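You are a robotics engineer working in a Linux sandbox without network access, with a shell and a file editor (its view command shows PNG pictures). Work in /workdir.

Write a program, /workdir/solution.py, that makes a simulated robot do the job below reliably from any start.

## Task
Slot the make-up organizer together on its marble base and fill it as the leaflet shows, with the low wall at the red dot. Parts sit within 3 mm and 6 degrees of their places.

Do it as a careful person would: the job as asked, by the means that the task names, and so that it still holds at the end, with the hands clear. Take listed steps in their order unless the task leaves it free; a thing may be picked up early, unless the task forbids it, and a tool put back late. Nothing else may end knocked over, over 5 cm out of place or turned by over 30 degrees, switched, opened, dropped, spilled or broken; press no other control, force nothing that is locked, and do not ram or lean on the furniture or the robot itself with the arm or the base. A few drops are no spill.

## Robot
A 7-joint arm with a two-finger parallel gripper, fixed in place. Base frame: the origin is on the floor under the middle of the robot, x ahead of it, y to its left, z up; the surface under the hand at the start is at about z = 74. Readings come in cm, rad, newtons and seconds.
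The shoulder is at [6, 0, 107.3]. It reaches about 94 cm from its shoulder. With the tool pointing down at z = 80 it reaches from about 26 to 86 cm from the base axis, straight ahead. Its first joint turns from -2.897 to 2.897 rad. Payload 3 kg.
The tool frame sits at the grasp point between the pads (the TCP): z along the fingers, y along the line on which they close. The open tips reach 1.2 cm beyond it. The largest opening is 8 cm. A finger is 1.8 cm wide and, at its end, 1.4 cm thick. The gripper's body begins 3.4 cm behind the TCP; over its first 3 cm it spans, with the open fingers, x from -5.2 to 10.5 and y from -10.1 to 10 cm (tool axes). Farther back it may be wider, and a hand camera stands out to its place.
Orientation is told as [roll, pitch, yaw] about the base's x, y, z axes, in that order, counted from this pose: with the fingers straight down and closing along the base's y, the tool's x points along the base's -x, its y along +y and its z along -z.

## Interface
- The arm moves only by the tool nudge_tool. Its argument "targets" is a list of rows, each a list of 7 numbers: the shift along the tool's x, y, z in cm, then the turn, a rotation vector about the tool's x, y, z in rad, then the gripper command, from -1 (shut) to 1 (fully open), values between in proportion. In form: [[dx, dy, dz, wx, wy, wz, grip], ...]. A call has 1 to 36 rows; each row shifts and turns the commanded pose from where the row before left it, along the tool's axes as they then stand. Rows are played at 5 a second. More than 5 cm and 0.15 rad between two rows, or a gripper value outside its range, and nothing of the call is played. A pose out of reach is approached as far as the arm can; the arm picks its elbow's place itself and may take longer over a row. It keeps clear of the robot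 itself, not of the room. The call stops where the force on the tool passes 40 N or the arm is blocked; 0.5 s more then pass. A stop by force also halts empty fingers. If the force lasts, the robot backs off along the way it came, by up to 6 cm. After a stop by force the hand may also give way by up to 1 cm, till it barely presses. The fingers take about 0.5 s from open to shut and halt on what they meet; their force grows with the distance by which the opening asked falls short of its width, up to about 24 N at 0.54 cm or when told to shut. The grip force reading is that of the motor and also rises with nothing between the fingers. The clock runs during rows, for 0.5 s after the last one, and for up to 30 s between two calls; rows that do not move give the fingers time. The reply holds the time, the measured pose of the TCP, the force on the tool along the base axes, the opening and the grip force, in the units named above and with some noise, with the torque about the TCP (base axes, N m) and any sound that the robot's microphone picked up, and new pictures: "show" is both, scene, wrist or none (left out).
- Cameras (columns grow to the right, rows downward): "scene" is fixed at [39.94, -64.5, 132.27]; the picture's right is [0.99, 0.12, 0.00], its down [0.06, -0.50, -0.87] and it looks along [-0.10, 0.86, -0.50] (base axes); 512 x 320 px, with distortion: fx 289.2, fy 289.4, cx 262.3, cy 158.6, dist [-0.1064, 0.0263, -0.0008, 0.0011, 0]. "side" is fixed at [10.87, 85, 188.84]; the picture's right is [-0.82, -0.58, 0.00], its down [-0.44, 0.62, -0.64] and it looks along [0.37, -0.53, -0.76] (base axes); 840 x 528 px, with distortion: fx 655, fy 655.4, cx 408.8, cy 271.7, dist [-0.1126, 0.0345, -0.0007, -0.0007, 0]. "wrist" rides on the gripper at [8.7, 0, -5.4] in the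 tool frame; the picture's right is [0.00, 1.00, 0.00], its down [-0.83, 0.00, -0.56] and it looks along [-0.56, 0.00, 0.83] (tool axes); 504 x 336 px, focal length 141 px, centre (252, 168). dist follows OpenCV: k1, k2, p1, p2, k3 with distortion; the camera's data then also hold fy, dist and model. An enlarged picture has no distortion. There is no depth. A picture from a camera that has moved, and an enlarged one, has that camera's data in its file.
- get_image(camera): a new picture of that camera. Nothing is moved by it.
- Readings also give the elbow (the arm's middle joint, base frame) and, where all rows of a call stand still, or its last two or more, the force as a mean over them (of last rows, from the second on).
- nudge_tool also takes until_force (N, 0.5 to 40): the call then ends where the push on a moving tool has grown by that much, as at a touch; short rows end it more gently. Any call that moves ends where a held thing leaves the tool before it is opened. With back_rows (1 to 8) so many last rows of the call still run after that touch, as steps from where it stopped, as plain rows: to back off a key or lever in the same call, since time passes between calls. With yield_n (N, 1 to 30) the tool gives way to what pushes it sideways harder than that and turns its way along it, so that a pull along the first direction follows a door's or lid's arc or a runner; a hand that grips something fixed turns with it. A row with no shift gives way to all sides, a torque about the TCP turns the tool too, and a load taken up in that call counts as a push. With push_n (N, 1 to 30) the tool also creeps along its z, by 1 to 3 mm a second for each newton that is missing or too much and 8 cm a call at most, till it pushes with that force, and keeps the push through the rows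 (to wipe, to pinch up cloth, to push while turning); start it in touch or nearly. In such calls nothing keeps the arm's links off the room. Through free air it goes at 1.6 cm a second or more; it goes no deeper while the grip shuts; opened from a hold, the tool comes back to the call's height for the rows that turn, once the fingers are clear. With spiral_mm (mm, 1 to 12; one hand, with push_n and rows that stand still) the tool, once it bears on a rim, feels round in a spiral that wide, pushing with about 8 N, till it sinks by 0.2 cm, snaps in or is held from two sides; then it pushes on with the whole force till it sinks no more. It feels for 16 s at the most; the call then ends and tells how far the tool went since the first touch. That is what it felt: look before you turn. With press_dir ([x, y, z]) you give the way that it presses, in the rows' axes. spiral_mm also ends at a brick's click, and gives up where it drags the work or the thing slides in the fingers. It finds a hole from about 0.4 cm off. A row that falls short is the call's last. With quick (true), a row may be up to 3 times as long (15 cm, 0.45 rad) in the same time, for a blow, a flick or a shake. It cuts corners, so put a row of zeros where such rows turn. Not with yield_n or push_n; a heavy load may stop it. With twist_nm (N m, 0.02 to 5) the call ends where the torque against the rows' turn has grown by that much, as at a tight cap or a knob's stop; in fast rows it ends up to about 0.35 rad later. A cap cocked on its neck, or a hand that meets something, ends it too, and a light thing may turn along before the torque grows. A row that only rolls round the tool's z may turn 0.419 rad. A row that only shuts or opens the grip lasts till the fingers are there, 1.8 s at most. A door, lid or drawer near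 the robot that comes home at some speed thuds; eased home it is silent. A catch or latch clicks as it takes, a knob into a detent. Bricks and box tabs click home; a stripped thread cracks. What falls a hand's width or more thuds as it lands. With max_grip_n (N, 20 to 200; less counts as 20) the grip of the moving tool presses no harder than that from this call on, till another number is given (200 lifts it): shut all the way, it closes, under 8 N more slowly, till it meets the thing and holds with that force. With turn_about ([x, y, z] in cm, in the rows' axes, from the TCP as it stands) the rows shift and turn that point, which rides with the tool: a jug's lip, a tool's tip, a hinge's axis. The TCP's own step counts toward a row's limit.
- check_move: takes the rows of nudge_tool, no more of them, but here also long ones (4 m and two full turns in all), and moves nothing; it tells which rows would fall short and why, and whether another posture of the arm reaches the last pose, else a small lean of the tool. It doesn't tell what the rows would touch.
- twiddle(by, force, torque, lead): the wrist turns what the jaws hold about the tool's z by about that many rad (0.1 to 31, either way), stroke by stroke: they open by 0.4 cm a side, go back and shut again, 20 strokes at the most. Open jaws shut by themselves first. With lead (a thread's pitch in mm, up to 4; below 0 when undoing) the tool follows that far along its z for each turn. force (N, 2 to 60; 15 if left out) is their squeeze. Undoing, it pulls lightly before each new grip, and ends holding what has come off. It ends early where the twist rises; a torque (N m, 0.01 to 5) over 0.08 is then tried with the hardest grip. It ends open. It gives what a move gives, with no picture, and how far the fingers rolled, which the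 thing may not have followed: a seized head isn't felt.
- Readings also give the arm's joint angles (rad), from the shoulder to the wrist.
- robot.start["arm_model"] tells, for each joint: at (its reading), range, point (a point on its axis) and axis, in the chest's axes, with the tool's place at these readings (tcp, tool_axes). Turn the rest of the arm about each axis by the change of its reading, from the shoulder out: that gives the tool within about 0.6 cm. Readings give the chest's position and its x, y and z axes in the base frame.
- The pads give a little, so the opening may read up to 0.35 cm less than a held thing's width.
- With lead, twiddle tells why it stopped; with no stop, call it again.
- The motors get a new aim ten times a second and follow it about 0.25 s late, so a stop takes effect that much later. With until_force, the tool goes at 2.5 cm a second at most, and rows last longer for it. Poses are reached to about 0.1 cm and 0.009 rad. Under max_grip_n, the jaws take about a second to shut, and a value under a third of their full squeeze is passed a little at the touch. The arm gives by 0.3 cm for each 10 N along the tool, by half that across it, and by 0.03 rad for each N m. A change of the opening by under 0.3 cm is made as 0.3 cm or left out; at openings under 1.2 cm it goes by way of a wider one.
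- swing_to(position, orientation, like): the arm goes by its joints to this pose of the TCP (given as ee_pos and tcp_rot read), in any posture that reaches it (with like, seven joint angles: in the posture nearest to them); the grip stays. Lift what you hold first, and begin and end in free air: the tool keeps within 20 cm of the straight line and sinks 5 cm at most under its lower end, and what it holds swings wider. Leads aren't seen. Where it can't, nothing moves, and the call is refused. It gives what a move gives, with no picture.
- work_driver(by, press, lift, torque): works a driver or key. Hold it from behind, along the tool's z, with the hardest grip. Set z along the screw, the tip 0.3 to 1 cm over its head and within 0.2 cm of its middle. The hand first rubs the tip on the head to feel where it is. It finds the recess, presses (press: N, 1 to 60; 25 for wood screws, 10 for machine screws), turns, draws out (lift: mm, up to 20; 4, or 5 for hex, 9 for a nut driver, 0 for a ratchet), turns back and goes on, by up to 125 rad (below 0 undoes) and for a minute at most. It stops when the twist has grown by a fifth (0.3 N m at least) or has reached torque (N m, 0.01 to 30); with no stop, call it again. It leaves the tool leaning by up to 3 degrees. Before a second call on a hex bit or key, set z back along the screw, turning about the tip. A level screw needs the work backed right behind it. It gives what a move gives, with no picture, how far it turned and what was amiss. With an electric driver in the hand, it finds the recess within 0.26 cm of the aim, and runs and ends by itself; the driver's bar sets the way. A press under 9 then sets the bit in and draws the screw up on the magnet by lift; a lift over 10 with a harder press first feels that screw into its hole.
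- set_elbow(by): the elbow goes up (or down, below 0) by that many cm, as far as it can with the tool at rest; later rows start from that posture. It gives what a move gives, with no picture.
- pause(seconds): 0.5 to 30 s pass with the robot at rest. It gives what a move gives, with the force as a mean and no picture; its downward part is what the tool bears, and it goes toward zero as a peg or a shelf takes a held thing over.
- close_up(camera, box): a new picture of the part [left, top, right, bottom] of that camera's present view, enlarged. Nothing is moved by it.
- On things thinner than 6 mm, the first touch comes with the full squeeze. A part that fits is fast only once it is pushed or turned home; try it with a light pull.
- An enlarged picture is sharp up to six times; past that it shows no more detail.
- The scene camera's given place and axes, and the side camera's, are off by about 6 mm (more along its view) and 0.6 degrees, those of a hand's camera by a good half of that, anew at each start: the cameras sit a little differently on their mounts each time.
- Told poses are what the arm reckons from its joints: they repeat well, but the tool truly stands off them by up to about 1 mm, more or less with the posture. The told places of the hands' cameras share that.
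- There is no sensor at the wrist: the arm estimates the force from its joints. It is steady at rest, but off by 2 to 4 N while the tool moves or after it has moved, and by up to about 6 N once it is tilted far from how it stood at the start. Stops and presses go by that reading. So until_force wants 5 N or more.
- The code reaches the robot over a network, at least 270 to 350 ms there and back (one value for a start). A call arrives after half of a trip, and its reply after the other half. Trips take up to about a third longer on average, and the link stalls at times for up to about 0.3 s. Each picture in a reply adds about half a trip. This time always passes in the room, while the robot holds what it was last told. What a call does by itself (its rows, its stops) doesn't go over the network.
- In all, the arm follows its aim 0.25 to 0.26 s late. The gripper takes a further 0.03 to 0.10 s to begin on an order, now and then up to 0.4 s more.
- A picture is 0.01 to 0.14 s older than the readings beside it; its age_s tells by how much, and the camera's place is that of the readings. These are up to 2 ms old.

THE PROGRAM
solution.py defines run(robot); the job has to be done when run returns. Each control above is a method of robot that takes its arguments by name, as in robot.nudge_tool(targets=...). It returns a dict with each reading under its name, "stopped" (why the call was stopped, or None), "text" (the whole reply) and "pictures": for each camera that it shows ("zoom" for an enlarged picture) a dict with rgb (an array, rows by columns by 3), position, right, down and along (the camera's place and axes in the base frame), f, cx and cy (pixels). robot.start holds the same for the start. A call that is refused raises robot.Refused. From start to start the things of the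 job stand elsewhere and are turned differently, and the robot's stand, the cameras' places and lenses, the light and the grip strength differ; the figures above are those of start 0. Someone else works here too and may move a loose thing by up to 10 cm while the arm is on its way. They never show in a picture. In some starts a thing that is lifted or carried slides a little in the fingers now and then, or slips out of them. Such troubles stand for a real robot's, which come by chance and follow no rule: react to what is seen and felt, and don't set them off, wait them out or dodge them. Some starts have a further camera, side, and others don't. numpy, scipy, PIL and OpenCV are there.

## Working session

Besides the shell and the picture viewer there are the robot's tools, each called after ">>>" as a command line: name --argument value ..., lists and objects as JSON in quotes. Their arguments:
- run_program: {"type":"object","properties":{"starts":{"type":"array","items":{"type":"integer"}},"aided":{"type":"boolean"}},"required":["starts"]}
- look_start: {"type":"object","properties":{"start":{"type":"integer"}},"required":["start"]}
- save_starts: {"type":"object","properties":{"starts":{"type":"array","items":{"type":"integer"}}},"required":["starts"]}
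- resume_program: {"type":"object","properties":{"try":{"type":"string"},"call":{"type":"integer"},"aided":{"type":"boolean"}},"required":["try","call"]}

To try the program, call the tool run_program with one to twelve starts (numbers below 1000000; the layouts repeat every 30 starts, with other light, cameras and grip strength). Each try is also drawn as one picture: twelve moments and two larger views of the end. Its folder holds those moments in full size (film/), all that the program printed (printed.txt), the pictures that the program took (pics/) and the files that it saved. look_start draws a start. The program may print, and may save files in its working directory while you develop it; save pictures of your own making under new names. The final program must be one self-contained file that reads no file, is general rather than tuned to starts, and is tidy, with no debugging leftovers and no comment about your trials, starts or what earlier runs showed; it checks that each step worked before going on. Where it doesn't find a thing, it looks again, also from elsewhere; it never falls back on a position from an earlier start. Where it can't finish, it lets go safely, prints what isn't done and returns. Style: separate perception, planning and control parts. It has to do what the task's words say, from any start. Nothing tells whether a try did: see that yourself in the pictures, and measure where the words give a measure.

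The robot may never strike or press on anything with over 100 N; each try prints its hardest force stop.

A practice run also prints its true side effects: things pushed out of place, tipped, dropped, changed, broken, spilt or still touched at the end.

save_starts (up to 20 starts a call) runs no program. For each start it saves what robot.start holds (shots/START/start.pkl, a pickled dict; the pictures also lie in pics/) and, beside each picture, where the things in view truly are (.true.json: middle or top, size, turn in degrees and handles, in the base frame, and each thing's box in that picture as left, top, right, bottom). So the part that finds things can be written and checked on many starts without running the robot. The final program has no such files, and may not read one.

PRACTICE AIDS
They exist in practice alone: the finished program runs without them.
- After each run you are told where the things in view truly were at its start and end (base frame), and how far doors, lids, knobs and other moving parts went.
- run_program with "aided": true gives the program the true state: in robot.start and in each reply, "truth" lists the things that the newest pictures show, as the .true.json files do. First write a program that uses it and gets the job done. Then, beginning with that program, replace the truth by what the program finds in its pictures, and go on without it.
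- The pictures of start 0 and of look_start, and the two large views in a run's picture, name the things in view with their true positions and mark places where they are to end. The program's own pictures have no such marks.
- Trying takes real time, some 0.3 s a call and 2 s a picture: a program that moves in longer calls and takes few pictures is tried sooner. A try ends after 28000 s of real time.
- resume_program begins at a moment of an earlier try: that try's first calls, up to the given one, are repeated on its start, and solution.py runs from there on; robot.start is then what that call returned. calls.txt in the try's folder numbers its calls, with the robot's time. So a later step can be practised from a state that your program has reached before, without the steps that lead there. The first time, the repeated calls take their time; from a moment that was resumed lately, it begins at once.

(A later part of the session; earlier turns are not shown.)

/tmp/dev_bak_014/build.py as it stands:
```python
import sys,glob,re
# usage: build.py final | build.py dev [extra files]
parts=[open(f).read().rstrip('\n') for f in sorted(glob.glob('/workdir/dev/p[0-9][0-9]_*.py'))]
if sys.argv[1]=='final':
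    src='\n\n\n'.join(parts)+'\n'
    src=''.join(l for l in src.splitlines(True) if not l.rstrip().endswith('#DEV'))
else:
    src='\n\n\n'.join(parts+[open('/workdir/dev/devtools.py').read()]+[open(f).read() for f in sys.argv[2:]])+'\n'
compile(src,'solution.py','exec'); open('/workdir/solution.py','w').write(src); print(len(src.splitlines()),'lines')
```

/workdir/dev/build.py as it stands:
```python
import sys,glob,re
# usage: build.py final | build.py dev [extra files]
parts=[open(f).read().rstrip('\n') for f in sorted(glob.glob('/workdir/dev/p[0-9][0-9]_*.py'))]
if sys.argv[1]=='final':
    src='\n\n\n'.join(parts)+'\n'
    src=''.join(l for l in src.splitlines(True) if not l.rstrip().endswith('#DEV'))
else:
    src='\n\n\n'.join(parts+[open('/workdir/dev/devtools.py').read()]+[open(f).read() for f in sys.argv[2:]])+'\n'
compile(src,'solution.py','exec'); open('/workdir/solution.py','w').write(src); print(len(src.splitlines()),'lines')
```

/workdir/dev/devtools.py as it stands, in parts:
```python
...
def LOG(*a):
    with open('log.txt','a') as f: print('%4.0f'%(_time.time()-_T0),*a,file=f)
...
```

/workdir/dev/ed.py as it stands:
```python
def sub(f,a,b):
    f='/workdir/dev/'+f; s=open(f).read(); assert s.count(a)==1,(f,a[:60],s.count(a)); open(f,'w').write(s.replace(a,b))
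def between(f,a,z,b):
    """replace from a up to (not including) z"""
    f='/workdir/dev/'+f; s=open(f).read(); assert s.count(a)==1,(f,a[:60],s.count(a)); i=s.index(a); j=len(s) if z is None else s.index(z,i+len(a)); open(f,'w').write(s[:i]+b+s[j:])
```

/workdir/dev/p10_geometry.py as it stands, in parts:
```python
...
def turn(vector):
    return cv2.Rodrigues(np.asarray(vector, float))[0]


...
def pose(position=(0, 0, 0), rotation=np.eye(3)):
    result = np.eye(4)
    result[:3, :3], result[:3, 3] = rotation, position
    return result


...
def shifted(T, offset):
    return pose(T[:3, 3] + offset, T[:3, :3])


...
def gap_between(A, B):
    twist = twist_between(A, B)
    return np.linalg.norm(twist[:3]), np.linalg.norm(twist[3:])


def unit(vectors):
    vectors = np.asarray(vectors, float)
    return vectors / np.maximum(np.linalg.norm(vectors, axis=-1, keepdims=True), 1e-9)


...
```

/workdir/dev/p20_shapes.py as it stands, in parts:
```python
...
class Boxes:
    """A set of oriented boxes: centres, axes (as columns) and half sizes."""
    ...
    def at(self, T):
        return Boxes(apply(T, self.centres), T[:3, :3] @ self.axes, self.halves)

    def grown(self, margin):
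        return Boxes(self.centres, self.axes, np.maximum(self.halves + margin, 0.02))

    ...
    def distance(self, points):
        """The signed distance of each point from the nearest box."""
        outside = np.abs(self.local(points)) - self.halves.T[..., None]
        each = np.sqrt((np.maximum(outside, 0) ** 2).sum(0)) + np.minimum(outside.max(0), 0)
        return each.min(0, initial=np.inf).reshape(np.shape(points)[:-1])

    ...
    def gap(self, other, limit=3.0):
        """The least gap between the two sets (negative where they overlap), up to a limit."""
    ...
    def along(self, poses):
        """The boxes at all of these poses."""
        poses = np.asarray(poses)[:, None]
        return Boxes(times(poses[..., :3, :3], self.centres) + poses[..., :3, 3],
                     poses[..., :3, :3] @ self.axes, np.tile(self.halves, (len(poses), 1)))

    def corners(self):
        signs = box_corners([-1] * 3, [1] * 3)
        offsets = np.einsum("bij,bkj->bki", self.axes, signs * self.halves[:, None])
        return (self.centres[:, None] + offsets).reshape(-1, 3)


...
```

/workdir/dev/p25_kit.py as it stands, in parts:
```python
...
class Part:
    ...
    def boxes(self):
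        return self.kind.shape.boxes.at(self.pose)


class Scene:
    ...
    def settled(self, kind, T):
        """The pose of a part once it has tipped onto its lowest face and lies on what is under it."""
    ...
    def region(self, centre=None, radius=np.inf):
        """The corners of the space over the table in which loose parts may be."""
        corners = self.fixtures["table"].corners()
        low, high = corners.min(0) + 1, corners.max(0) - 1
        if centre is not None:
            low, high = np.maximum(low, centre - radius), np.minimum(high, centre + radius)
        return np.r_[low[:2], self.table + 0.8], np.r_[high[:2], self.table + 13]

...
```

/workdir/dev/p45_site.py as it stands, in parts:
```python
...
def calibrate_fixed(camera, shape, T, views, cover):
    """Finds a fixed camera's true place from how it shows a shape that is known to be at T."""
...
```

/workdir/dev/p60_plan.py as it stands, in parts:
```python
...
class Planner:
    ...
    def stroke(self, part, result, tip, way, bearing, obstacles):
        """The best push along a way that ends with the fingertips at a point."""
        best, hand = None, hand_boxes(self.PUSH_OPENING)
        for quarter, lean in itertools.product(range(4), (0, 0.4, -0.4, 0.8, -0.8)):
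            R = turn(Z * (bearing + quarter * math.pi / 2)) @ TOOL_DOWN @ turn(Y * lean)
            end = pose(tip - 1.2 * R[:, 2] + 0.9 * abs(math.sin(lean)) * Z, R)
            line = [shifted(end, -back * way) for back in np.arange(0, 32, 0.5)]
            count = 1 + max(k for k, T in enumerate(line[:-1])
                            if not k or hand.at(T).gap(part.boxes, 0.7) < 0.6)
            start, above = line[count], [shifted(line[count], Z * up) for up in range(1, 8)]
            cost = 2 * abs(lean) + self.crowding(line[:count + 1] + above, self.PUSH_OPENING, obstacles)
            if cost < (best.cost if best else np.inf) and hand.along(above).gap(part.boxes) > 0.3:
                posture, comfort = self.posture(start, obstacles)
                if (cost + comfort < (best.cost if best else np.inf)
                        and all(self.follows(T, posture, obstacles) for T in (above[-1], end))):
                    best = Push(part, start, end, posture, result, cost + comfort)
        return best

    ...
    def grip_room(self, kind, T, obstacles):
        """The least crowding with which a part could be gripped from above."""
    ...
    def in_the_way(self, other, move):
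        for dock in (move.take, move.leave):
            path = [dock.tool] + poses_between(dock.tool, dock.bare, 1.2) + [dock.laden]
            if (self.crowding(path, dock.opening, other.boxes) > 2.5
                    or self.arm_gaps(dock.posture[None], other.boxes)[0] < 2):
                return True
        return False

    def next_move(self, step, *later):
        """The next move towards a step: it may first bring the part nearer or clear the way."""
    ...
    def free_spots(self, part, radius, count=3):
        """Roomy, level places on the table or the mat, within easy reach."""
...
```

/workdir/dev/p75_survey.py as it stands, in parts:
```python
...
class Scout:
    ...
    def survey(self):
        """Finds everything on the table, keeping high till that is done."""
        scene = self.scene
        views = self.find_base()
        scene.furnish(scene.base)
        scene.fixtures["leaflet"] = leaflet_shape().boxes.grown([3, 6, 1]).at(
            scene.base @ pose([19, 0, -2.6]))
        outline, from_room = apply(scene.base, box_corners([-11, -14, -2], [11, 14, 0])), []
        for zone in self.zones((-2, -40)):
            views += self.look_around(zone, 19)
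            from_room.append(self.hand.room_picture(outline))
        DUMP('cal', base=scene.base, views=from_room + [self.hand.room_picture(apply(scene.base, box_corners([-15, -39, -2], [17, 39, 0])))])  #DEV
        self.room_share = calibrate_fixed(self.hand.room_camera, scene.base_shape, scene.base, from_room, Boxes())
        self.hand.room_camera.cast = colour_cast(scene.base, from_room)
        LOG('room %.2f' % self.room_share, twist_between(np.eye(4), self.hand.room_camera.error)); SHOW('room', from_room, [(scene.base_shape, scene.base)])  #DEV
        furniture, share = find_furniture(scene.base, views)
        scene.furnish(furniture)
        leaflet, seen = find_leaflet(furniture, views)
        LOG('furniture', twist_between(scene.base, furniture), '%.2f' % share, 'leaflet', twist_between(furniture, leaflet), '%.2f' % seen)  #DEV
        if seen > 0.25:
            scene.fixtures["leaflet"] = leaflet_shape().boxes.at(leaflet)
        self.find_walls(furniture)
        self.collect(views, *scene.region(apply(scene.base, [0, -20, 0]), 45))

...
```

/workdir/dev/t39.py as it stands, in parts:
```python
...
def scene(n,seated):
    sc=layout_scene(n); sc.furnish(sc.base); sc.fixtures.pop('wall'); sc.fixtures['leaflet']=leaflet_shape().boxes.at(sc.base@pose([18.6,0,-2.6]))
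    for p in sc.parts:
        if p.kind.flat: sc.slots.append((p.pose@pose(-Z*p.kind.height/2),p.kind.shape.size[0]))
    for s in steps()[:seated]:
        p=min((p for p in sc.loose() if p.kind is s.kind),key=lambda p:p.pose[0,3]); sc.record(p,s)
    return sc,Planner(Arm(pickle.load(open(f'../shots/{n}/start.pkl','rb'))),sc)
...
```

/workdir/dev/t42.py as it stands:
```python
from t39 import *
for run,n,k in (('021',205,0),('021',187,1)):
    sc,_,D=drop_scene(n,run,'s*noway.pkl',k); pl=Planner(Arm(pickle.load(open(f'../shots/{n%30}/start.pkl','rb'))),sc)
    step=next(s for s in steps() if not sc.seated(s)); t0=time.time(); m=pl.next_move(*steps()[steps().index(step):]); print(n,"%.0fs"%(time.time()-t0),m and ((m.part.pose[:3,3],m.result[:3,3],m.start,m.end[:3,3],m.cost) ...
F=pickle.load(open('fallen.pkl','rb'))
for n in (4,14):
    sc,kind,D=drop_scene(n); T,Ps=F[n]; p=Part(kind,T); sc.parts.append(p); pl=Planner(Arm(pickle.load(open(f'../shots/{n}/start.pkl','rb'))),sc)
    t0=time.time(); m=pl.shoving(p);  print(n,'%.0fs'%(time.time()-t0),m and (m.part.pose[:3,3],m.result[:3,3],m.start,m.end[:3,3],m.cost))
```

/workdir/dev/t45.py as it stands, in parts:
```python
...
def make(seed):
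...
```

View /workdir/pics/a.png

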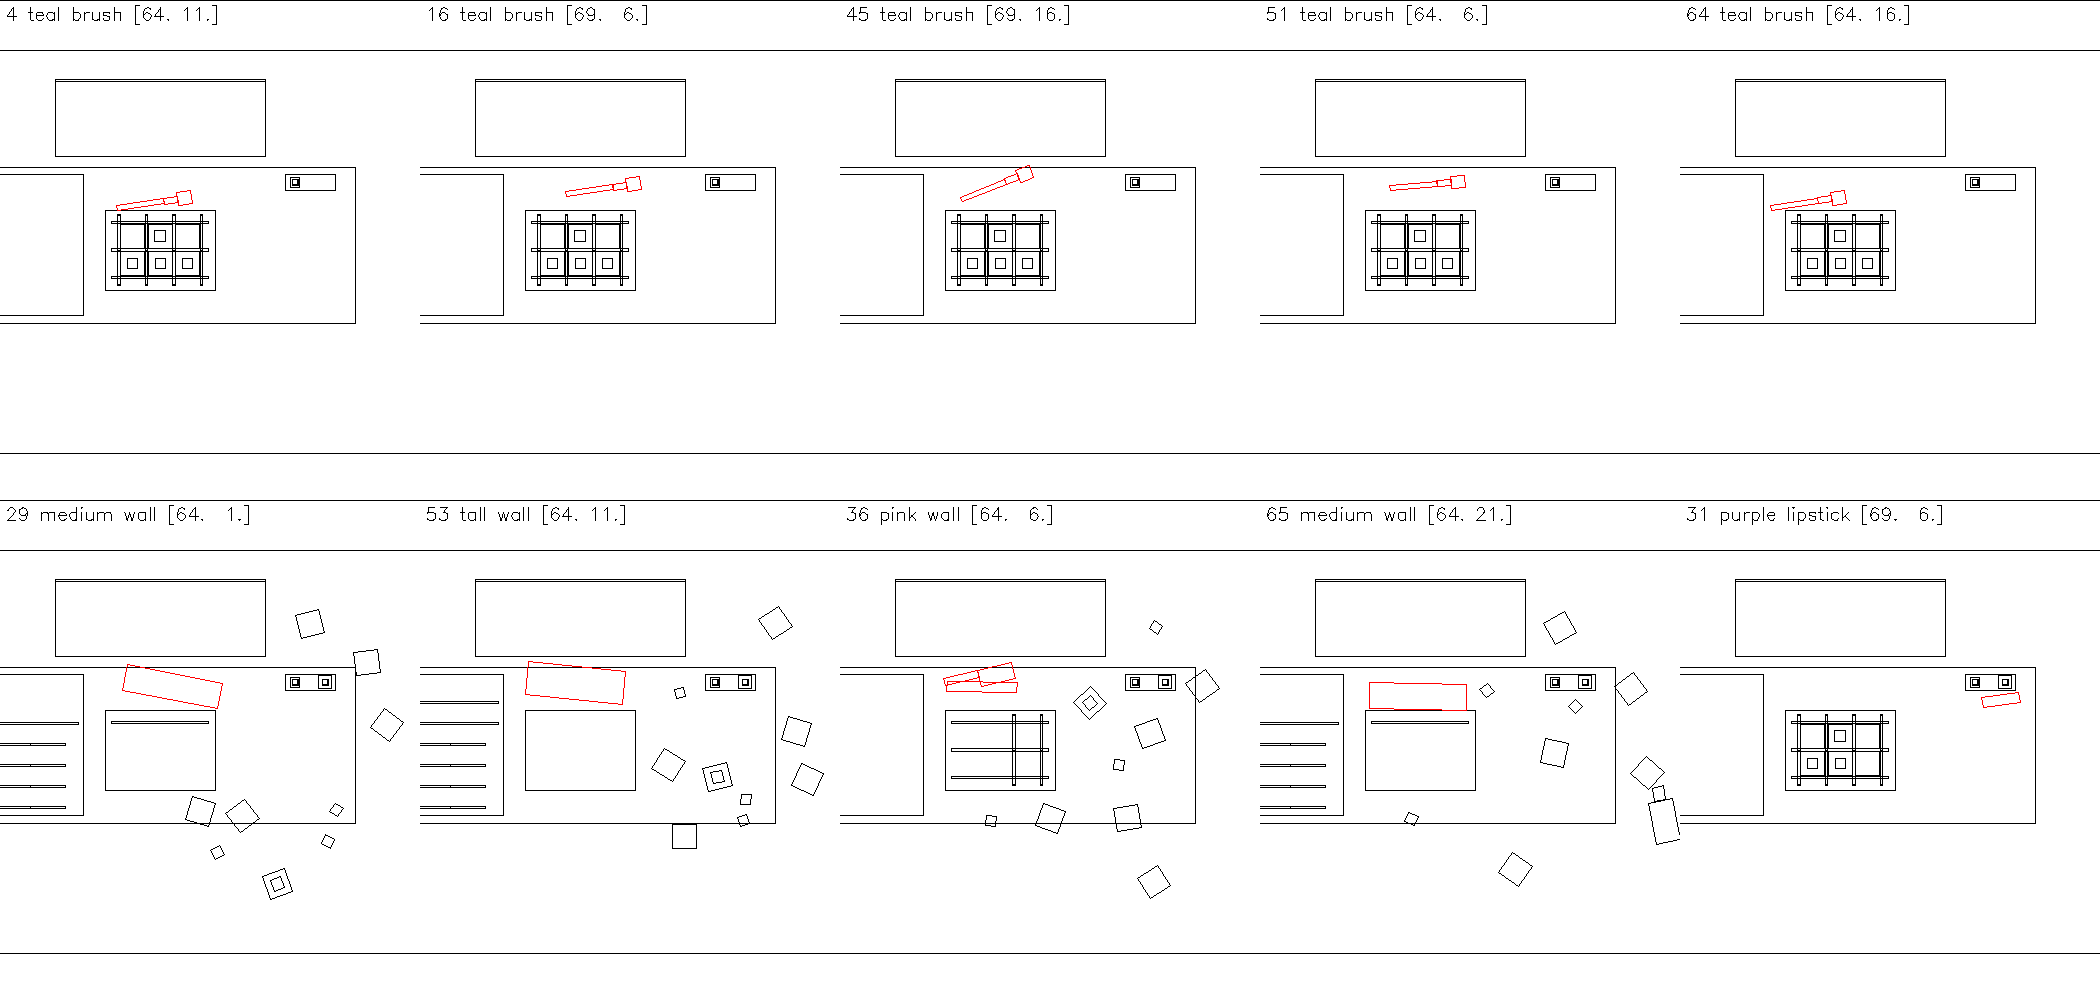

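```bash
cd /workdir/dev; export OMP_NUM_THREADS=1 OPENBLAS_NUM_THREADS=1; cat ed.py; cat p20_shapes.py | sed -n 1,135p; python3 - <<'EOF'
from ed import *
between('p60_plan.py','    def shoving(self, part):','    def in_the_way(','''    def slides(self, part, obstacles):
        """The free straight ways along which a part could slide, with where it would end."""
        kind, T, (low, high) = part.kind, part.pose, self.scene.region()
        longest = T[:3, np.argmax(kind.shape.size * np.hypot(*T[:2, :3]))]
        slim = kind.shape.boxes.grown(-0.3)
        least = min(0.05, slim.at(T).gap(obstacles))
        for angle in np.r_[np.arange(12) * math.tau / 12, 0.2, -0.2, 2.94, -2.94]:
            way = turn(Z * angle) @ unit(longest * [1, 1, 0])
            climb = Z * np.clip(longest[2] * math.cos(angle), 0, 0.15)
            for length in (4, 8, 13, 18):
                swept = slim.along([shifted(T, s * (way + climb) + 0.2 * Z)
                                    for s in range(1, length)])
                result = self.scene.settled(kind, shifted(T, length * way))
                margin = np.minimum(result[:3, 3] - low, high - result[:3, 3])[:2].min()
                if swept.gap(obstacles) < least or margin < 5:
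                    break
                yield way, result, 0.1 * length + abs(math.sin(2 * angle))

    def shoving(self, part):
        """A level push that takes a part to where it can be gripped, or else towards open space."""
        obstacles, hopes, centre = self.scene.obstacles(part), [], part.pose[:3, 3]
        spots = np.array([spot for spot, _ in self.free_spots(part, 5)] or [centre])
        for way, result, cost in self.slides(part, obstacles):
            before, after = (np.linalg.norm(spots - point, axis=1).min()
                             for point in (centre, result[:3, 3]))
            crowding = self.grip_room(part.kind, result, obstacles)
            if np.isfinite(crowding) or after < before - 2:
                hopes.append((cost + min(3 * crowding, 20 + after - before), way, result))
        heights, best, limit = part.boxes.corners()[:, 2], None, np.inf
        for (cost, way, result), level in itertools.product(
                sorted(hopes, key=lambda hope: hope[0]), (0.3, 0.8, 1.6)):
            if cost + level < limit and heights.min() + level < heights.max():
                behind = next(back for back in np.arange(0.5, 20, 0.25)
                              if part.boxes.distance(centre - back * way) > 0.85)
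                tip = np.r_[result[:2, 3], heights.min() + level] - behind * way
                push = self.stroke(part, result, tip, way, math.atan2(way[1], way[0]), obstacles)
                if push and cost + level + push.cost < limit:
                    best, limit = push, cost + level + push.cost
        return best

''')
EOF
cat > t46.py <<'EOF'
from t45 import *
for s in map(int,sys.argv[1:]):
    sc,pl,p,step=make(s); ims=[]
    for i in range(4):
        t0=time.time(); m=pl.shoving(p) if i==0 else pl.next_move(step)
        if not isinstance(m,Push): print(s,p.kind.name,'end',m and (m.part.kind.name,m.step is not None),'%.0fs'%(time.time()-t0),flush=True); break
        print(s,p.kind.name,'push',(m.result-p.pose)[:2,3].round(),'stroke %.1f'%gap_between(m.start,m.end)[0],'x',m.start[:3,0],'z',m.start[:3,2],'%.1f'%m.cost,'%.0fs'%(time.time()-t0),flush=True); p.pose=m.result
EOF
(timeout 550 python3 t46.py 4 16 45 51 64 > a.txt 2>&1 &); timeout 550 python3 t46.py 29 53 36 65 31; sleep 20; cat a.txt
```

```text
def sub(f,a,b):
    f='/workdir/dev/'+f; s=open(f).read(); assert s.count(a)==1,(f,a[:60],s.count(a)); open(f,'w').write(s.replace(a,b))
def between(f,a,z,b):
    """replace from a up to (not including) z"""
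    f='/workdir/dev/'+f; s=open(f).read(); assert s.count(a)==1,(f,a[:60],s.count(a)); i=s.index(a); j=len(s) if z is None else s.index(z,i+len(a)); open(f,'w').write(s[:i]+b+s[j:])
# ======================================================================================
# Models of the parts and of the hand
# ======================================================================================

class Boxes:
    """A set of oriented boxes: centres, axes (as columns) and half sizes."""

    def __init__(self, centres=(), axes=(), halves=()):
        self.centres = np.reshape(centres, (-1, 3))
        self.axes = np.reshape(axes, (-1, 3, 3))
        self.halves = np.reshape(halves, (-1, 3))

    @classmethod
    def spanning(cls, low, high):
        return cls(np.add(low, high) / 2, np.eye(3), np.abs(np.subtract(high, low)) / 2)

    def __add__(self, other):
        return Boxes(np.r_[self.centres, other.centres], np.r_[self.axes, other.axes],
                     np.r_[self.halves, other.halves])

    def __len__(self):
        return len(self.centres)

    def at(self, T):
        return Boxes(apply(T, self.centres), T[:3, :3] @ self.axes, self.halves)

    def grown(self, margin):
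        return Boxes(self.centres, self.axes, np.maximum(self.halves + margin, 0.02))

    def only(self, chosen):
        return Boxes(self.centres[chosen], self.axes[chosen], self.halves[chosen])

    @property
    def extents(self):
        """The half sizes along the outer axes."""
        return times(np.abs(self.axes), self.halves)

    @property
    def tops(self):
        return self.centres[:, 2] + self.extents[:, 2]

    def local(self, points):
        """The coordinates of points in each box, as an array by axis, box and point."""
        lines = self.axes.transpose(2, 0, 1)
        return lines @ np.reshape(points, (-1, 3)).T - (lines * self.centres).sum(2)[..., None]

    def distance(self, points):
        """The signed distance of each point from the nearest box."""
        outside = np.abs(self.local(points)) - self.halves.T[..., None]
        each = np.sqrt((np.maximum(outside, 0) ** 2).sum(0)) + np.minimum(outside.max(0), 0)
        return each.min(0, initial=np.inf).reshape(np.shape(points)[:-1])

    def hide(self, points, eye):
        """Which of the points can't be seen from the eye."""
        if not len(self) or not len(points):
            return np.zeros(len(points), bool)
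        low, high = np.minimum(points.min(0), eye), np.maximum(points.max(0), eye)
        near = self.only((np.abs(self.centres - (low + high) / 2)
                          < self.extents + (high - low) / 2).all(1))
        start, halves = near.local(eye), near.halves.T[..., None]
        pace = 1 / (near.local(points) - start + 1e-11)
        middle, spread = -start * pace, halves * np.abs(pace)
        enter, leave = (middle - spread).max(0), (middle + spread).min(0)
        return ((enter < leave) & (enter < 1) & (leave > 0)).any(0)

    def gap(self, other, limit=3.0):
        """The least gap between the two sets (negative where they overlap), up to a limit."""
        if not len(self) or not len(other):
            return limit
        offsets = other.centres - self.centres[:, None]
        i, j = np.nonzero((np.abs(offsets) - self.extents[:, None] - other.extents < limit).all(-1))
        if not len(i):
            return limit
        mine, theirs = np.swapaxes(self.axes[i], 1, 2), np.swapaxes(other.axes[j], 1, 2)
        crossed = np.cross(mine[:, :, None], theirs[:, None]).reshape(-1, 9, 3)
        lines = np.concatenate([mine, theirs, unit(crossed)], 1)
        gaps = np.abs(times(lines, offsets[i, j]))
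        gaps -= times(np.abs(lines @ self.axes[i]), self.halves[i])
        gaps -= times(np.abs(lines @ other.axes[j]), other.halves[j])
        gaps[np.linalg.norm(lines, axis=2) < 0.5] = -np.inf
        return min(limit, gaps.max(1).min())

    def along(self, poses):
        """The boxes at all of these poses."""
        poses = np.asarray(poses)[:, None]
        return Boxes(times(poses[..., :3, :3], self.centres) + poses[..., :3, 3],
                     poses[..., :3, :3] @ self.axes, np.tile(self.halves, (len(poses), 1)))

    def corners(self):
        signs = box_corners([-1] * 3, [1] * 3)
        offsets = np.einsum("bij,bkj->bki", self.axes, signs * self.halves[:, None])
        return (self.centres[:, None] + offsets).reshape(-1, 3)


class Shape:
    """A rigid thing as points along its edges, coloured points on its skin, and boxes."""

    def __init__(self, size, spacing=0.3):
        self.size, self.spacing = np.array(size, float), spacing
        self.boxes, self.core = Boxes(), Boxes()  # the core hides the shape's own far edges
        self.edges = np.zeros((0, 4, 3))  # point, tangent and the normals of both faces
        self.sharp = np.zeros(0, bool)  # others show only where they are the outline
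        self.fillets = np.zeros(0)  # the radii by which the edges are rounded
        self.skin = np.zeros((0, 2, 3))  # point, and normal times area
        self.colours = []

    def edge(self, a, b, face, other_face, sharp=True, fillet=0.0):
        length = np.linalg.norm(b - a)
        count = max(3 if sharp and length > 0.45 else 1, round(length / self.spacing))
        points = a + (b - a) * (np.arange(count)[:, None] + 0.5) / count
        rows = [[point, unit(b - a), face, other_face] for point in points]
        self.edges = np.r_[self.edges, rows]
        self.sharp = np.r_[self.sharp, [sharp] * count]
        self.fillets = np.r_[self.fillets, [fillet] * count]

    def keep(self, chosen):
        self.edges, self.sharp, self.fillets = (
            values[chosen] for values in (self.edges, self.sharp, self.fillets))

    def join(self, other, T):
        """Takes in the edges and boxes of another shape that stands at T."""
        edges = other.edges @ T[:3, :3].T
        edges[:, 0] += T[:3, 3]
        self.edges, self.sharp = np.r_[self.edges, edges], np.r_[self.sharp, other.sharp]
        self.fillets = np.r_[self.fillets, other.fillets]
        self.boxes, self.core = self.boxes + other.boxes.at(T), self.core + other.core.at(T)

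    def fill(self, boxes):
        self.boxes += boxes
        self.core += boxes.grown(-np.minimum(0.24, boxes.halves / 4))

    def mark(self, outline, z, frame=np.eye(4), facing=1):
        """A closed line on a flat face, such as the rim of a hole."""
        points = apply(frame, np.c_[outline, np.full(len(outline), z)])
        for a, b in zip(points, np.roll(points, -1, 0)):
29 medium wall push [ 0. -8.] stroke 10.0 x [-0.92 -0.01 -0.39] z [ 0.39  0.   -0.92] 3.1 2s
29 medium wall end ('medium wall', False) 3s
53 tall wall end None 1s
36 pink wall end None 2s
65 medium wall end None 0s
31 purple lipstick end None 27s
4 teal brush push [-0. -4.] stroke 2.0 x [-0.92  0.05  0.39] z [-0.39  0.02 -0.92] 1.9 12s
4 teal brush end None 31s
16 teal brush end None 7s
45 teal brush end None 9s
```

```bash
cd /workdir/dev; export OMP_NUM_THREADS=1 OPENBLAS_NUM_THREADS=1; sleep 45; cat a.txt; python3 t42.py; python3 build.py dev; python3 lint.py; cat devtools.py
```

```text
4 teal brush push [-0. -4.] stroke 2.0 x [-0.92  0.05  0.39] z [-0.39  0.02 -0.92] 1.9 12s
4 teal brush end None 31s
16 teal brush end None 7s
45 teal brush end None 9s
51 teal brush push [ 1. -4.] stroke 7.0 x [-0.88 -0.26  0.39] z [-0.37 -0.11 -0.92] 2.1 12s
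51 teal brush end None 33s
64 teal brush end None 9s
205 21s (array([65.22,  2.25, 76.07]), array([64.68, -1.71, 75.66]), array([[-0.13, -0.99,  0.  , 65.62],
       [-0.99,  0.13,  0.  ,  5.23],
       [ 0.  ,  0.  , -1.  , 76.66],
       [ 0.  ,  0.  ,  0.  ,  1.  ]]), array([65.02,  0.77, 76.66]), np.float64(0.5610400803484025))
  blockers ['red lipstick']
187 9s ('red lipstick', False)
4 1s (array([77.41, 15.05, 75.72]), array([76.22, 22.96, 76.13]), array([[-0.99, -0.15,  0.  , 79.31],
       [-0.15,  0.99,  0.  ,  2.44],
       [ 0.  ,  0.  , -1.  , 76.67],
       [ 0.  ,  0.  ,  0.  ,  1.  ]]), array([77.82, 12.33, 76.67]), np.float64(0.8038811834599019))
14 2s (array([82.46, 15.68, 75.73]), array([80.66, 19.26, 76.  ]), array([[-0.82, -0.45,  0.35, 84.74],
       [-0.41,  0.89,  0.18, 10.12],
       [-0.39,  0.  , -0.92, 77.8 ],
       [ 0.  ,  0.  ,  0.  ,  1.  ]]), array([84.06, 11.46, 77.8 ]), np.float64(0.8089708027885081))
2783 lines
unused globals ['run']
unused members ['spread']
unknown members []
long lines 34
import pickle as _pk, time as _time
np.set_printoptions(precision=3,suppress=True,linewidth=200)
_T0=_time.time(); _N=[0]
def LOG(*a):
    with open('log.txt','a') as f: print('%4.0f'%(_time.time()-_T0),*a,file=f)
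def SHOW(name,views,items,cover=None):
    for v in views:
        im=v.rgb.copy()
        for (shape,T),col in zip(items,itertools.cycle([(0,255,0),(255,0,255),(0,255,255)])):
            P,_=visible_edges(shape,T,v,v.robot+(cover if cover is not None else Boxes()))
            for u in v.project(P)[0]: cv2.circle(im,tuple(int(round(c*16)) for c in u),8,col,-1,cv2.LINE_AA,4)
        cv2.putText(im,'%d %s'%(_N[0],name),(3,12),0,.45,(255,255,0),1)
        cv2.imwrite('v%03d_%s.jpg'%(_N[0],name.replace(' ','_')),im[...,::-1]); _N[0]+=1
def DUMP(name,**k):
    k['views']=[dict(rgb=cv2.imencode('.png',v.rgb)[1],f=v.f,centre=v.centre,told=v.told,error=v.camera.error,cast=v.camera.cast,mount=v.camera.told_mount,robot=vars(v.robot)) for v in k['views']]
    _pk.dump(k,open('d%03d_%s.pkl'%(_N[0],name),'wb'))
def SCENE(name,job):
    sc=job.scene; _N[0]+=1
    _pk.dump(dict(views=[],base=sc.base,table=sc.table,fixtures={k:vars(v) for k,v in sc.fixtures.items()},slots=sc.slots,kind='tall wall',
        parts=[(p.kind.name,p.pose,job.steps.index(p.step) if p.step else None) for p in sc.parts]),open('s%03d_%s.pkl'%(_N[0],name),'wb'))
```

```bash
cd /workdir/dev; export OMP_NUM_THREADS=1 OPENBLAS_NUM_THREADS=1; python3 - <<'EOF'
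from ed import *
sub('p60_plan.py','''            line = [shifted(end, -back * way) for back in np.arange(0, 32, 0.5)]
''','''            if hand.at(end).gap(part.kind.shape.boxes.at(result)) > -0.05:
                continue
            line = [shifted(end, -back * way) for back in np.arange(0, 32, 0.5)]
''')
sub('p60_plan.py','centre - back * way) > 0.85)','centre - back * way) > 0.5)')
sub('p75_survey.py','''        self.room_share = calibrate_fixed(self.hand.room_camera, scene.base_shape, scene.base, from_room, Boxes())
''','''        calibrate_fixed(self.hand.room_camera, scene.base_shape, scene.base, from_room, Boxes())
''')
sub('p75_survey.py',"LOG('room %.2f' % self.room_share, ","LOG('room', ")
EOF
python3 t42.py; grep -n "spread\b" p*.py | head; python3 build.py dev; python3 lint.py; cat p30_vision.py p45_site.py
```

```text
205 23s (array([65.22,  2.25, 76.07]), array([64.68, -1.71, 75.66]), array([[ 0.12,  0.99,  0.05, 65.62],
       [ 0.91, -0.13,  0.39,  5.26],
       [ 0.39,  0.  , -0.92, 76.91],
       [ 0.  ,  0.  ,  0.  ,  1.  ]]), array([64.89, -0.19, 76.91]), np.float64(1.0120969437037015))
  blockers ['red lipstick']
187 11s ('red lipstick', False)
4 2s (array([77.41, 15.05, 75.72]), array([76.22, 22.96, 76.13]), array([[-0.99, -0.15,  0.  , 79.31],
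       [-0.15,  0.99,  0.  ,  2.44],
       [ 0.  ,  0.  , -1.  , 76.67],
       [ 0.  ,  0.  ,  0.  ,  1.  ]]), array([77.75, 12.82, 76.67]), np.float64(0.8039911121680713))
14 3s None
p20_shapes.py:62:        middle, spread = -start * pace, halves * np.abs(pace)
p20_shapes.py:63:        enter, leave = (middle - spread).max(0), (middle + spread).min(0)
p30_vision.py:140:        self.spread = 0.5 + np.maximum(0.02, 0.3 * reach) * self.scale
p30_vision.py:154:    offset, weight, spread = (np.concatenate([getattr(match, name) for match in matches])
p30_vision.py:155:                              for name in ("offset", "weight", "spread"))
p30_vision.py:158:        miss = (offset - rows @ step) / spread
p30_vision.py:159:        weighted = rows.T * (0.3 * weight / spread ** 2 / (1 + miss ** 2))
2785 lines
unused globals ['run']
unused members ['spread']
unknown members []
long lines 33
# ======================================================================================
# Perception: pictures, and fitting a model's edges to them
# ======================================================================================

class Camera:
    """A camera's told place, on the tool or in the room, and how far it truly sits off that."""

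    def __init__(self, name, picture, carrier=np.eye(4)):
        self.name, self.size = name, np.array(picture["rgb"].shape[1::-1])
        self.f, self.centre = picture["f"], np.array([picture["cx"], picture["cy"]])
        self.barrel = picture.get("dist", (0, 0))[:2]
        self.told_mount = inverse(carrier) @ self.told_pose(picture)
        self.error = np.eye(4)
        self.cast = np.zeros(3)  # the tint that it gives to white

    @staticmethod
    def told_pose(picture):
        u, _, v = np.linalg.svd(np.c_[picture["right"], picture["down"], picture["along"]])
        return pose(picture["position"], u @ v)

    @property
    def mount(self):
        return self.told_mount @ self.error

    def box(self, points, rows=np.inf):
        """The part of the picture, down to some row, that shows these points of its carrier."""
        local = apply(inverse(self.mount), points)
        flat = local[:, :2] / np.maximum(local[:, 2:], 0.5)
        squared = np.minimum((flat ** 2).sum(1, keepdims=True), 3)
        bent = flat * (1 + self.barrel[0] * squared + self.barrel[1] * squared ** 2)
        pixels, limit = bent * self.f + self.centre, np.minimum(self.size, [np.inf, rows])
        low = np.clip(pixels.min(0) - 3, 0, limit - 30)
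        high = np.clip(pixels.max(0) + 3, low + 30, limit)
        return np.round(np.r_[low, high]).astype(int).tolist()


class View:
    """One enlarged picture, with the boxes of the robot that may hide things in it."""

    def __init__(self, picture, camera, robot):
        self.rgb, self.camera, self.robot = picture["rgb"], camera, robot
        self.f, self.centre = picture["f"], np.array([picture["cx"], picture["cy"]]) - 0.5
        self.told = camera.told_pose(picture)
        self.likeness, self._tensors = None, {}

    @property
    def pose(self):
        return self.told @ self.camera.error

    @property
    def eye(self):
        return self.pose[:3, 3]

    def project(self, points):
        """Pixels and depths of points."""
        T = self.pose
        local = (points - T[:3, 3]) @ T[:3, :3]
        depth = np.maximum(local[..., 2], 0.1)
        return local[..., :2] / depth[..., None] * self.f + self.centre, depth

    def rays(self, pixels):
        flat = (pixels - self.centre) / self.f
        return np.insert(flat, 2, 1, -1) @ self.pose[:3, :3].T

    def contains(self, pixels, margin=2):
        limit = np.array(self.rgb.shape[1::-1]) - 1 - margin
        return ((pixels > margin) & (pixels < limit)).all(-1)

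    def tensor(self, blur):
        """Products of the colour gradients, and the size that mere grain gives them."""
        if blur not in self._tensors:
            smooth = cv2.GaussianBlur(self.rgb.astype("f4"), (0, 0), blur)
            red, green, blue = np.moveaxis(smooth, 2, 0)
            mixed = np.dstack([(red + green + blue) / 3, 1.5 * (red - green), green - blue])
            dx = cv2.Sobel(mixed, cv2.CV_32F, 1, 0, ksize=3)
            dy = cv2.Sobel(mixed, cv2.CV_32F, 0, 1, ksize=3)
            products = np.dstack([(dx * dx).sum(2), (dx * dy).sum(2), (dy * dy).sum(2)])
            light = (cv2.GaussianBlur(mixed[..., 0], (0, 0), 3 * blur) + 25) ** 2
            grain = np.median(((products[..., 0] + products[..., 2]) / light)[::4, ::4])
            self._tensors[blur] = (cv2.GaussianBlur(products, (0, 0), 0.6),
                                   light * np.float32(grain + 4e-4 / blur))
        return self._tensors[blur]


def sample(image, pixels):
    pixels = pixels.astype("f4")
    return cv2.remap(image, pixels[..., 0], pixels[..., 1], cv2.INTER_LINEAR)


def visible_edges(shape, T, view, cover):
    """The model's edge points that show in the view, with their tangents."""
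    local_eye = apply(inverse(T), view.eye)
    rays = unit(local_eye - shape.edges[:, 0])
    facing = np.einsum("nk,nfk->nf", rays, shape.edges[:, 2:]) > 0.01
    outline = facing[:, 0] != facing[:, 1]
    shown = np.where(shape.sharp, facing.any(1), outline)
    points, tangents, face, other_face = np.moveaxis(shape.edges[shown], 1, 0)
    inward = -(face + other_face) / (1 + (face * other_face).sum(1, keepdims=True))
    grazing = unit(np.cross(tangents, rays[shown]))
    grazing *= -np.sign((grazing * inward).sum(1, keepdims=True))
    outward = np.where(outline[shown, None], grazing, -unit(inward))
    points = points + shape.fillets[shown, None] * (inward + outward)
    shown = ~shape.core.hide(points, local_eye)
    points, tangents = apply(T, points[shown]), tangents[shown] @ T[:3, :3].T
    shown = view.contains(view.project(points)[0], 4)
    points, tangents = points[shown], tangents[shown]
    shown = ~cover.hide(points, view.eye)
    return points[shown], tangents[shown]


class EdgeMatch:
    """Pairs a model's edge points with the nearest strong edges of a picture."""

    def __init__(self, shape, T, view, cover, reach):
        self.points, tangents = visible_edges(shape, T, view, cover)
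        self.count = len(self.points)
        if not self.count:
            return
        pixels, depth = view.project(self.points)
        along = unit(view.project(self.points + 0.01 * tangents)[0] - pixels)
        normal = along[:, ::-1] * [1, -1]
        self.scale = view.f / depth
        span = np.maximum(reach * self.scale, 2.0)
        steps = np.linspace(-1, 1, 25)
        blur = 0.7 if np.median(span) < 10 else 1.4 if np.median(span) < 24 else 2.8
        probes = pixels[:, None] + normal[:, None] * (span[:, None] * steps)[..., None]
        products, grain = view.tensor(blur)
        xx, xy, yy = np.moveaxis(sample(products, probes), 2, 0) / sample(grain, pixels[:, None])
        nx, ny = normal.T[..., None]
        across = nx * nx * xx + 2 * nx * ny * xy + ny * ny * yy
        strength = np.sqrt(np.maximum(3 * across - 2 * (xx + yy), 0))
        peak = (strength[:, 1:-1] >= strength[:, :-2]) & (strength[:, 1:-1] > strength[:, 2:])
        merit = peak * strength[:, 1:-1] ** 0.7 * np.exp(-steps[1:-1] ** 2)
        best, rows = merit.argmax(1) + 1, np.arange(self.count)
        before, top, after = (strength[rows, best + k] for k in (-1, 0, 1))
        bend = np.minimum(before - 2 * top + after, -1e-6)
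        between = np.clip(0.5 * (before - after) / bend, -0.5, 0.5)
        self.offset = (steps[best] + between * (steps[1] - steps[0])) * span
        self.weight = (merit.max(1) > 0) * np.clip((top - 1.5) / 4, 0, 1)
        self.spread = 0.5 + np.maximum(0.02, 0.3 * reach) * self.scale
        lateral = np.c_[normal, -(normal * (pixels - view.centre)).sum(1) / view.f]
        self.gradient = lateral @ view.pose[:3, :3].T * self.scale[:, None]

    def rows(self, origin):
        """How the offsets change with a twist about this origin."""
        return np.c_[self.gradient, np.cross(self.points - origin, self.gradient)]

    def hits(self):
        return self.weight * np.exp(-0.5 * (self.offset / (0.6 + 0.05 * self.scale)) ** 2)


def robust_step(rows, matches, information, pull):
    """The step that best meets the edges found and a Gaussian expectation."""
    offset, weight, spread = (np.concatenate([getattr(match, name) for match in matches])
                              for name in ("offset", "weight", "spread"))
    step = np.zeros(rows.shape[1])
    for _ in range(4):
        miss = (offset - rows @ step) / spread
        weighted = rows.T * (0.3 * weight / spread ** 2 / (1 + miss ** 2))
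        step = np.linalg.solve(weighted @ rows + information, weighted @ offset + pull)
    return step


def expectation(sigmas, axes=np.eye(3)):
    """The information matrix of a pose known to these sigmas along and about the axes."""
    both = np.kron(np.eye(2), axes)
    return both @ np.diag(np.asarray(sigmas, float) ** -2.0) @ both.T


def edge_matches(shape, T, views, cover, reach):
    matches = [EdgeMatch(shape, T, view, cover + view.robot, reach) for view in views]
    return [match for match in matches if match.count]


def edge_hits(shape, T, views, cover, reach=0.12):
    """For each edge point in sight, how surely the pictures have an edge right there."""
    matches = edge_matches(shape, T, views, cover, reach)
    return np.concatenate([match.hits() for match in matches] + [[]])


def fit_edges(shape, T, views, information, reaches, cover, expected=None):
    """Refines a pose, looking for edges within ever shorter reaches."""
    expected = T if expected is None else expected
    for reach in reaches:
        matches = edge_matches(shape, T, views, cover, reach)
        if sum(match.count for match in matches) < 8:
            break
        rows = np.concatenate([match.rows(T[:3, 3]) for match in matches])
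        pull = information @ twist_between(T, expected)
        T = twisted(T, robust_step(rows, matches, information, pull))
    return T
def colour_cast(base, views):
    """The tint that the camera gives to the white marble."""
    points = apply(base, np.random.default_rng(0).uniform([-7, -10, 0], [7, 10, 0], (300, 3)))
    values = [tints(sample(view.rgb, view.project(points)[0][None])[0]) for view in views]
    return np.median(np.concatenate(values), 0) * [1, 1, 0]


def best_fit(shape, starts, views, information, reaches, cover):
    """Of fits from several starts, the one that finds most edges, and the share of them found."""
    fits = [fit_edges(shape, T, views, information, reaches, cover) for T in starts]
    hits = [edge_hits(shape, T, views, cover, max(reaches[-1], 0.12)) for T in fits]
    shares = [found.sum() / (len(found) + 5) for found in hits]
    return fits[int(np.argmax(shares))], max(shares)


def calibrate_fixed(camera, shape, T, views, cover):
    """Finds a fixed camera's true place from how it shows a shape that is known to be at T."""
    told = camera.told_mount
    starts = [shifted(T, told[:3, :3] @ [x, y, 0])
              for x, y in itertools.product((0, -1.5, 1.5), repeat=2)]
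    shown, share = best_fit(shape, starts, views, expectation([1.2] * 3 + [0.012] * 3),
                            [1.2, 0.7, 0.4, 0.25, 0.15, 0.12], cover)
    camera.error = inverse(told) @ T @ inverse(shown) @ told
    return share


def find_furniture(base, views):
    """The mat, the rack and the stand lie around the base."""
    cover = (base_shape().boxes + Boxes.spanning([-11.5, 17, -0.5], [14, 35, 4])).at(base)
    information = expectation([1, 1, 0.03, 0.001, 0.001, 0.02])
    T, share = best_fit(furniture_shape(), [base], views, information, [0.3, 0.15], cover)
    if share > 0.4:
        return T, share
    starts = [shifted(base, [x, y, 0]) for x, y in itertools.product((0, -2, 2, -4, 4), repeat=2)]
    return best_fit(furniture_shape(), starts, views, information, [1.2, 0.6, 0.3, 0.15], cover)


def find_leaflet(furniture, views):
    """The leaflet stands along the mat's far edge."""
    starts = [furniture @ pose([x, y, -BASE_HEIGHT - MAT_HEIGHT])
              for x in (17.8, 19, 20.2) for y in np.arange(-4.8, 5, 1.2)]
    return best_fit(leaflet_shape(), starts, views, expectation([2, 2, 0.05, 0.002, 0.01, 0.05]),
                    [1.2, 0.7, 0.4, 0.2, 0.15], Boxes())


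def find_walls(kinds, furniture, views, cover):
    """Which wall stands how in each slot of the rack, beginning with the nearest slot."""
    found, wanted = [], list(kinds)
    for slot in RACK_SLOTS:
        sightings = []
        for kind in dict.fromkeys(wanted):
            for yaw in (math.pi / 2, -math.pi / 2)[:2 // len(kind.symmetries)]:
                T = furniture @ pose(slot + Z * kind.height / 2, turn(Z * yaw))
                sightings.append(refit(kind, T, views, cover, [0.15, 0.1, 0.05, 0.02, 0.003, 0.004]))
        best = max(sightings, key=lambda sighting: sighting.evidence, default=None)
        if best is not None and best.convincing:
            wanted.remove(best.kind)
            found.append(best)
            cover += best.kind.shape.boxes.at(best.pose)
    return found


def refit(kind, T, views, cover, sigmas):
    """Fits a part that should be at T, give or take these sigmas in its own axes."""
    reaches = [reach for reach in (0.6, 0.4, 0.25) if reach < 2.5 * max(sigmas[:3])]
    cover = cover.grown(-0.08)
    T = fit_edges(kind.shape, T, views, expectation(sigmas, T[:3, :3]),
                  reaches + [0.15, 0.08, 0.05], cover)
    return judge(kind, T, views, cover)


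def find_seated(step, views, scene):
    """The sighting, if there is one, of a part that has fallen into a step's place."""
    part, cover = Part(step.kind, scene.seat(step)), scene.obstacles()
    clear = clear_views(part, views, cover, 0.12)
    sighting = refit(part.kind, part.pose, clear, cover, [0.2] * 3 + [0.03] * 3) if clear else None
    return [sighting] if len(clear) > 1 and sighting.convincing and sighting.edges > 0.55 else []


def sight_again(part, views, scene):
    """The best fit of a known part, about where it is thought to be."""
    kind, cover, sigmas = part.kind, scene.obstacles(part), [0.2, 0.2, 0.2, 0.03, 0.03, 0.03]
    sighting = refit(kind, part.pose, views, cover, sigmas)
    if sighting.edges > 0.62 or part.step and kind.round:
        return sighting
    if kind.flat:  # it may have tipped to one side of its slot
        foot = part.pose[:3, 3] - Z * (part.pose[2, 3] - part.boxes.corners()[:, 2].min())
        others = [refit(kind, turned_about(part.pose, foot, lean * np.cross(Z, part.pose[:3, 1])),
                        views, cover, sigmas) for lean in np.linspace(-0.175, 0.175, 8)]
    elif part.step:  # it may have stuck on its way down
        others = [refit(kind, shifted(part.pose, Z * rise), views, cover, sigmas)
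                  for rise in np.arange(0.6, part.step.depth, 0.6)]
    else:
        colour, spine = next(iter(kind.skin.cues.items()))
        point = apply(part.pose, spine.mean(0))
        others = sightings_at(point, [(kind, colour)], views, cover, scene.floor(point))
    return max([sighting] + [other for other in others
                             if other.edges > max(sighting.edges + 0.05, 0.5)],
               key=lambda other: other.evidence)


def plainly_moved(part, sighting, views, cover):
    """Whether a sighting fits the pictures much better than the pose that a part had."""
    kept = refit(part.kind, part.pose, views, cover, [0.1, 0.1, 0.1, 0.004, 0.004, 0.004])
    return sighting.convincing and sighting.edges > kept.edges + 0.1


def fit_in_two(kind, T, near, far, information, reaches, cover):
    """Fits a part in a wrist view and a room view, which may be a millimetre or two apart.

    Returns the pose and the evidence for it.
    """
    expected, offset = T, np.zeros(3)
    information = block_diag(information, np.eye(3) / 0.15 ** 2)
    for reach in reaches:
        rows, matches = [], []
        for view, apart in ((near, 0), (far, 1)):
            seen = shifted(T, apart * offset)
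            for match in edge_matches(kind.shape, seen, [view], cover, reach):
                rows.append(np.c_[match.rows(seen[:3, 3]), apart * match.gradient])
                matches.append(match)
        if matches:
            pull = information @ np.r_[twist_between(T, expected), -offset]
            step = robust_step(np.concatenate(rows), matches, information, pull)
            T, offset = twisted(T, step[:6]), offset + step[6:]
    return T, (rate(kind, T, [near], cover).evidence
               + rate(kind, shifted(T, offset), [far], cover).evidence - (offset @ offset) / 0.15 ** 2)


def fit_held(kind, T, tool, near, far, cover):
    """Fits a part that should be at T between the fingers, but may have slid or swung there."""
    def fit(start, play, reaches):
        sigmas = [play, 0.08, play, wobble, 0.12 * play, wobble]
        return fit_in_two(kind, start, near, far, expectation(sigmas, tool[:3, :3]), reaches, cover)

    wobble = 0.05 if Grasp(inverse(T) @ tool, 0).edgewise else 0.006
    firm, firm_evidence = fit(T, 0.1, [0.25, 0.15, 0.08, 0.05, 0.03])
    down = unit(-tool[2, :3] * [1, 0, 1])
    starts = [tool @ pose(sink * down + aside * np.cross(Y, down), turn(Y * swing)) @ inverse(tool) @ T
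              for sink, aside, swing in itertools.product(
                  (0, 0.7, 1.4, 2.1), (-0.45, 0.45), (-0.36, -0.22, -0.08, 0.08, 0.22, 0.36))]
    rough = sorted((fit(start, 0.4, [0.45, 0.3, 0.15]) for start in starts), key=lambda item: -item[1])
    slid, evidence = max((fit(start, 0.3, [0.15, 0.08, 0.05, 0.03]) for start, _ in rough[:3]),
                         key=lambda item: item[1])
    LOG('  held firm %.1f' % firm_evidence, twist_between(inverse(tool) @ T, inverse(tool) @ firm)[[0, 1, 2, 4]], 'slid %.1f' % evidence, twist_between(inverse(tool) @ T, inverse(tool) @ slid)[[0, 1, 2, 4]])  #DEV
    return slid if evidence > firm_evidence + 3 + 0.1 * abs(firm_evidence) else firm


def clear_views(part, views, cover, least=0.4):
    """The views that show at least this share of what the part turns towards them."""
    def shown(view):
        points = apply(part.pose, part.kind.skin.points)
        facing = ((view.eye - points) * (part.kind.skin.normals @ part.pose[:3, :3].T)).sum(1) > 0
        points = points[facing]
        return (view.contains(view.project(points)[0])
                & ~(cover + view.robot).hide(points, view.eye)).mean()

    return [view for view in views if shown(view) >= least]


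def seems_gone(part, view, cover):
    """Whether a view from close by lacks a part's colours where they should show."""
    share, area = part.kind.skin.share(part.pose, [view], cover)
    return (not part.kind.flat and np.linalg.norm(part.pose[:3, 3] - view.eye) < 40
            and share < 0.25 and area > 4 and bool(clear_views(part, [view], cover, 0.6)))
```

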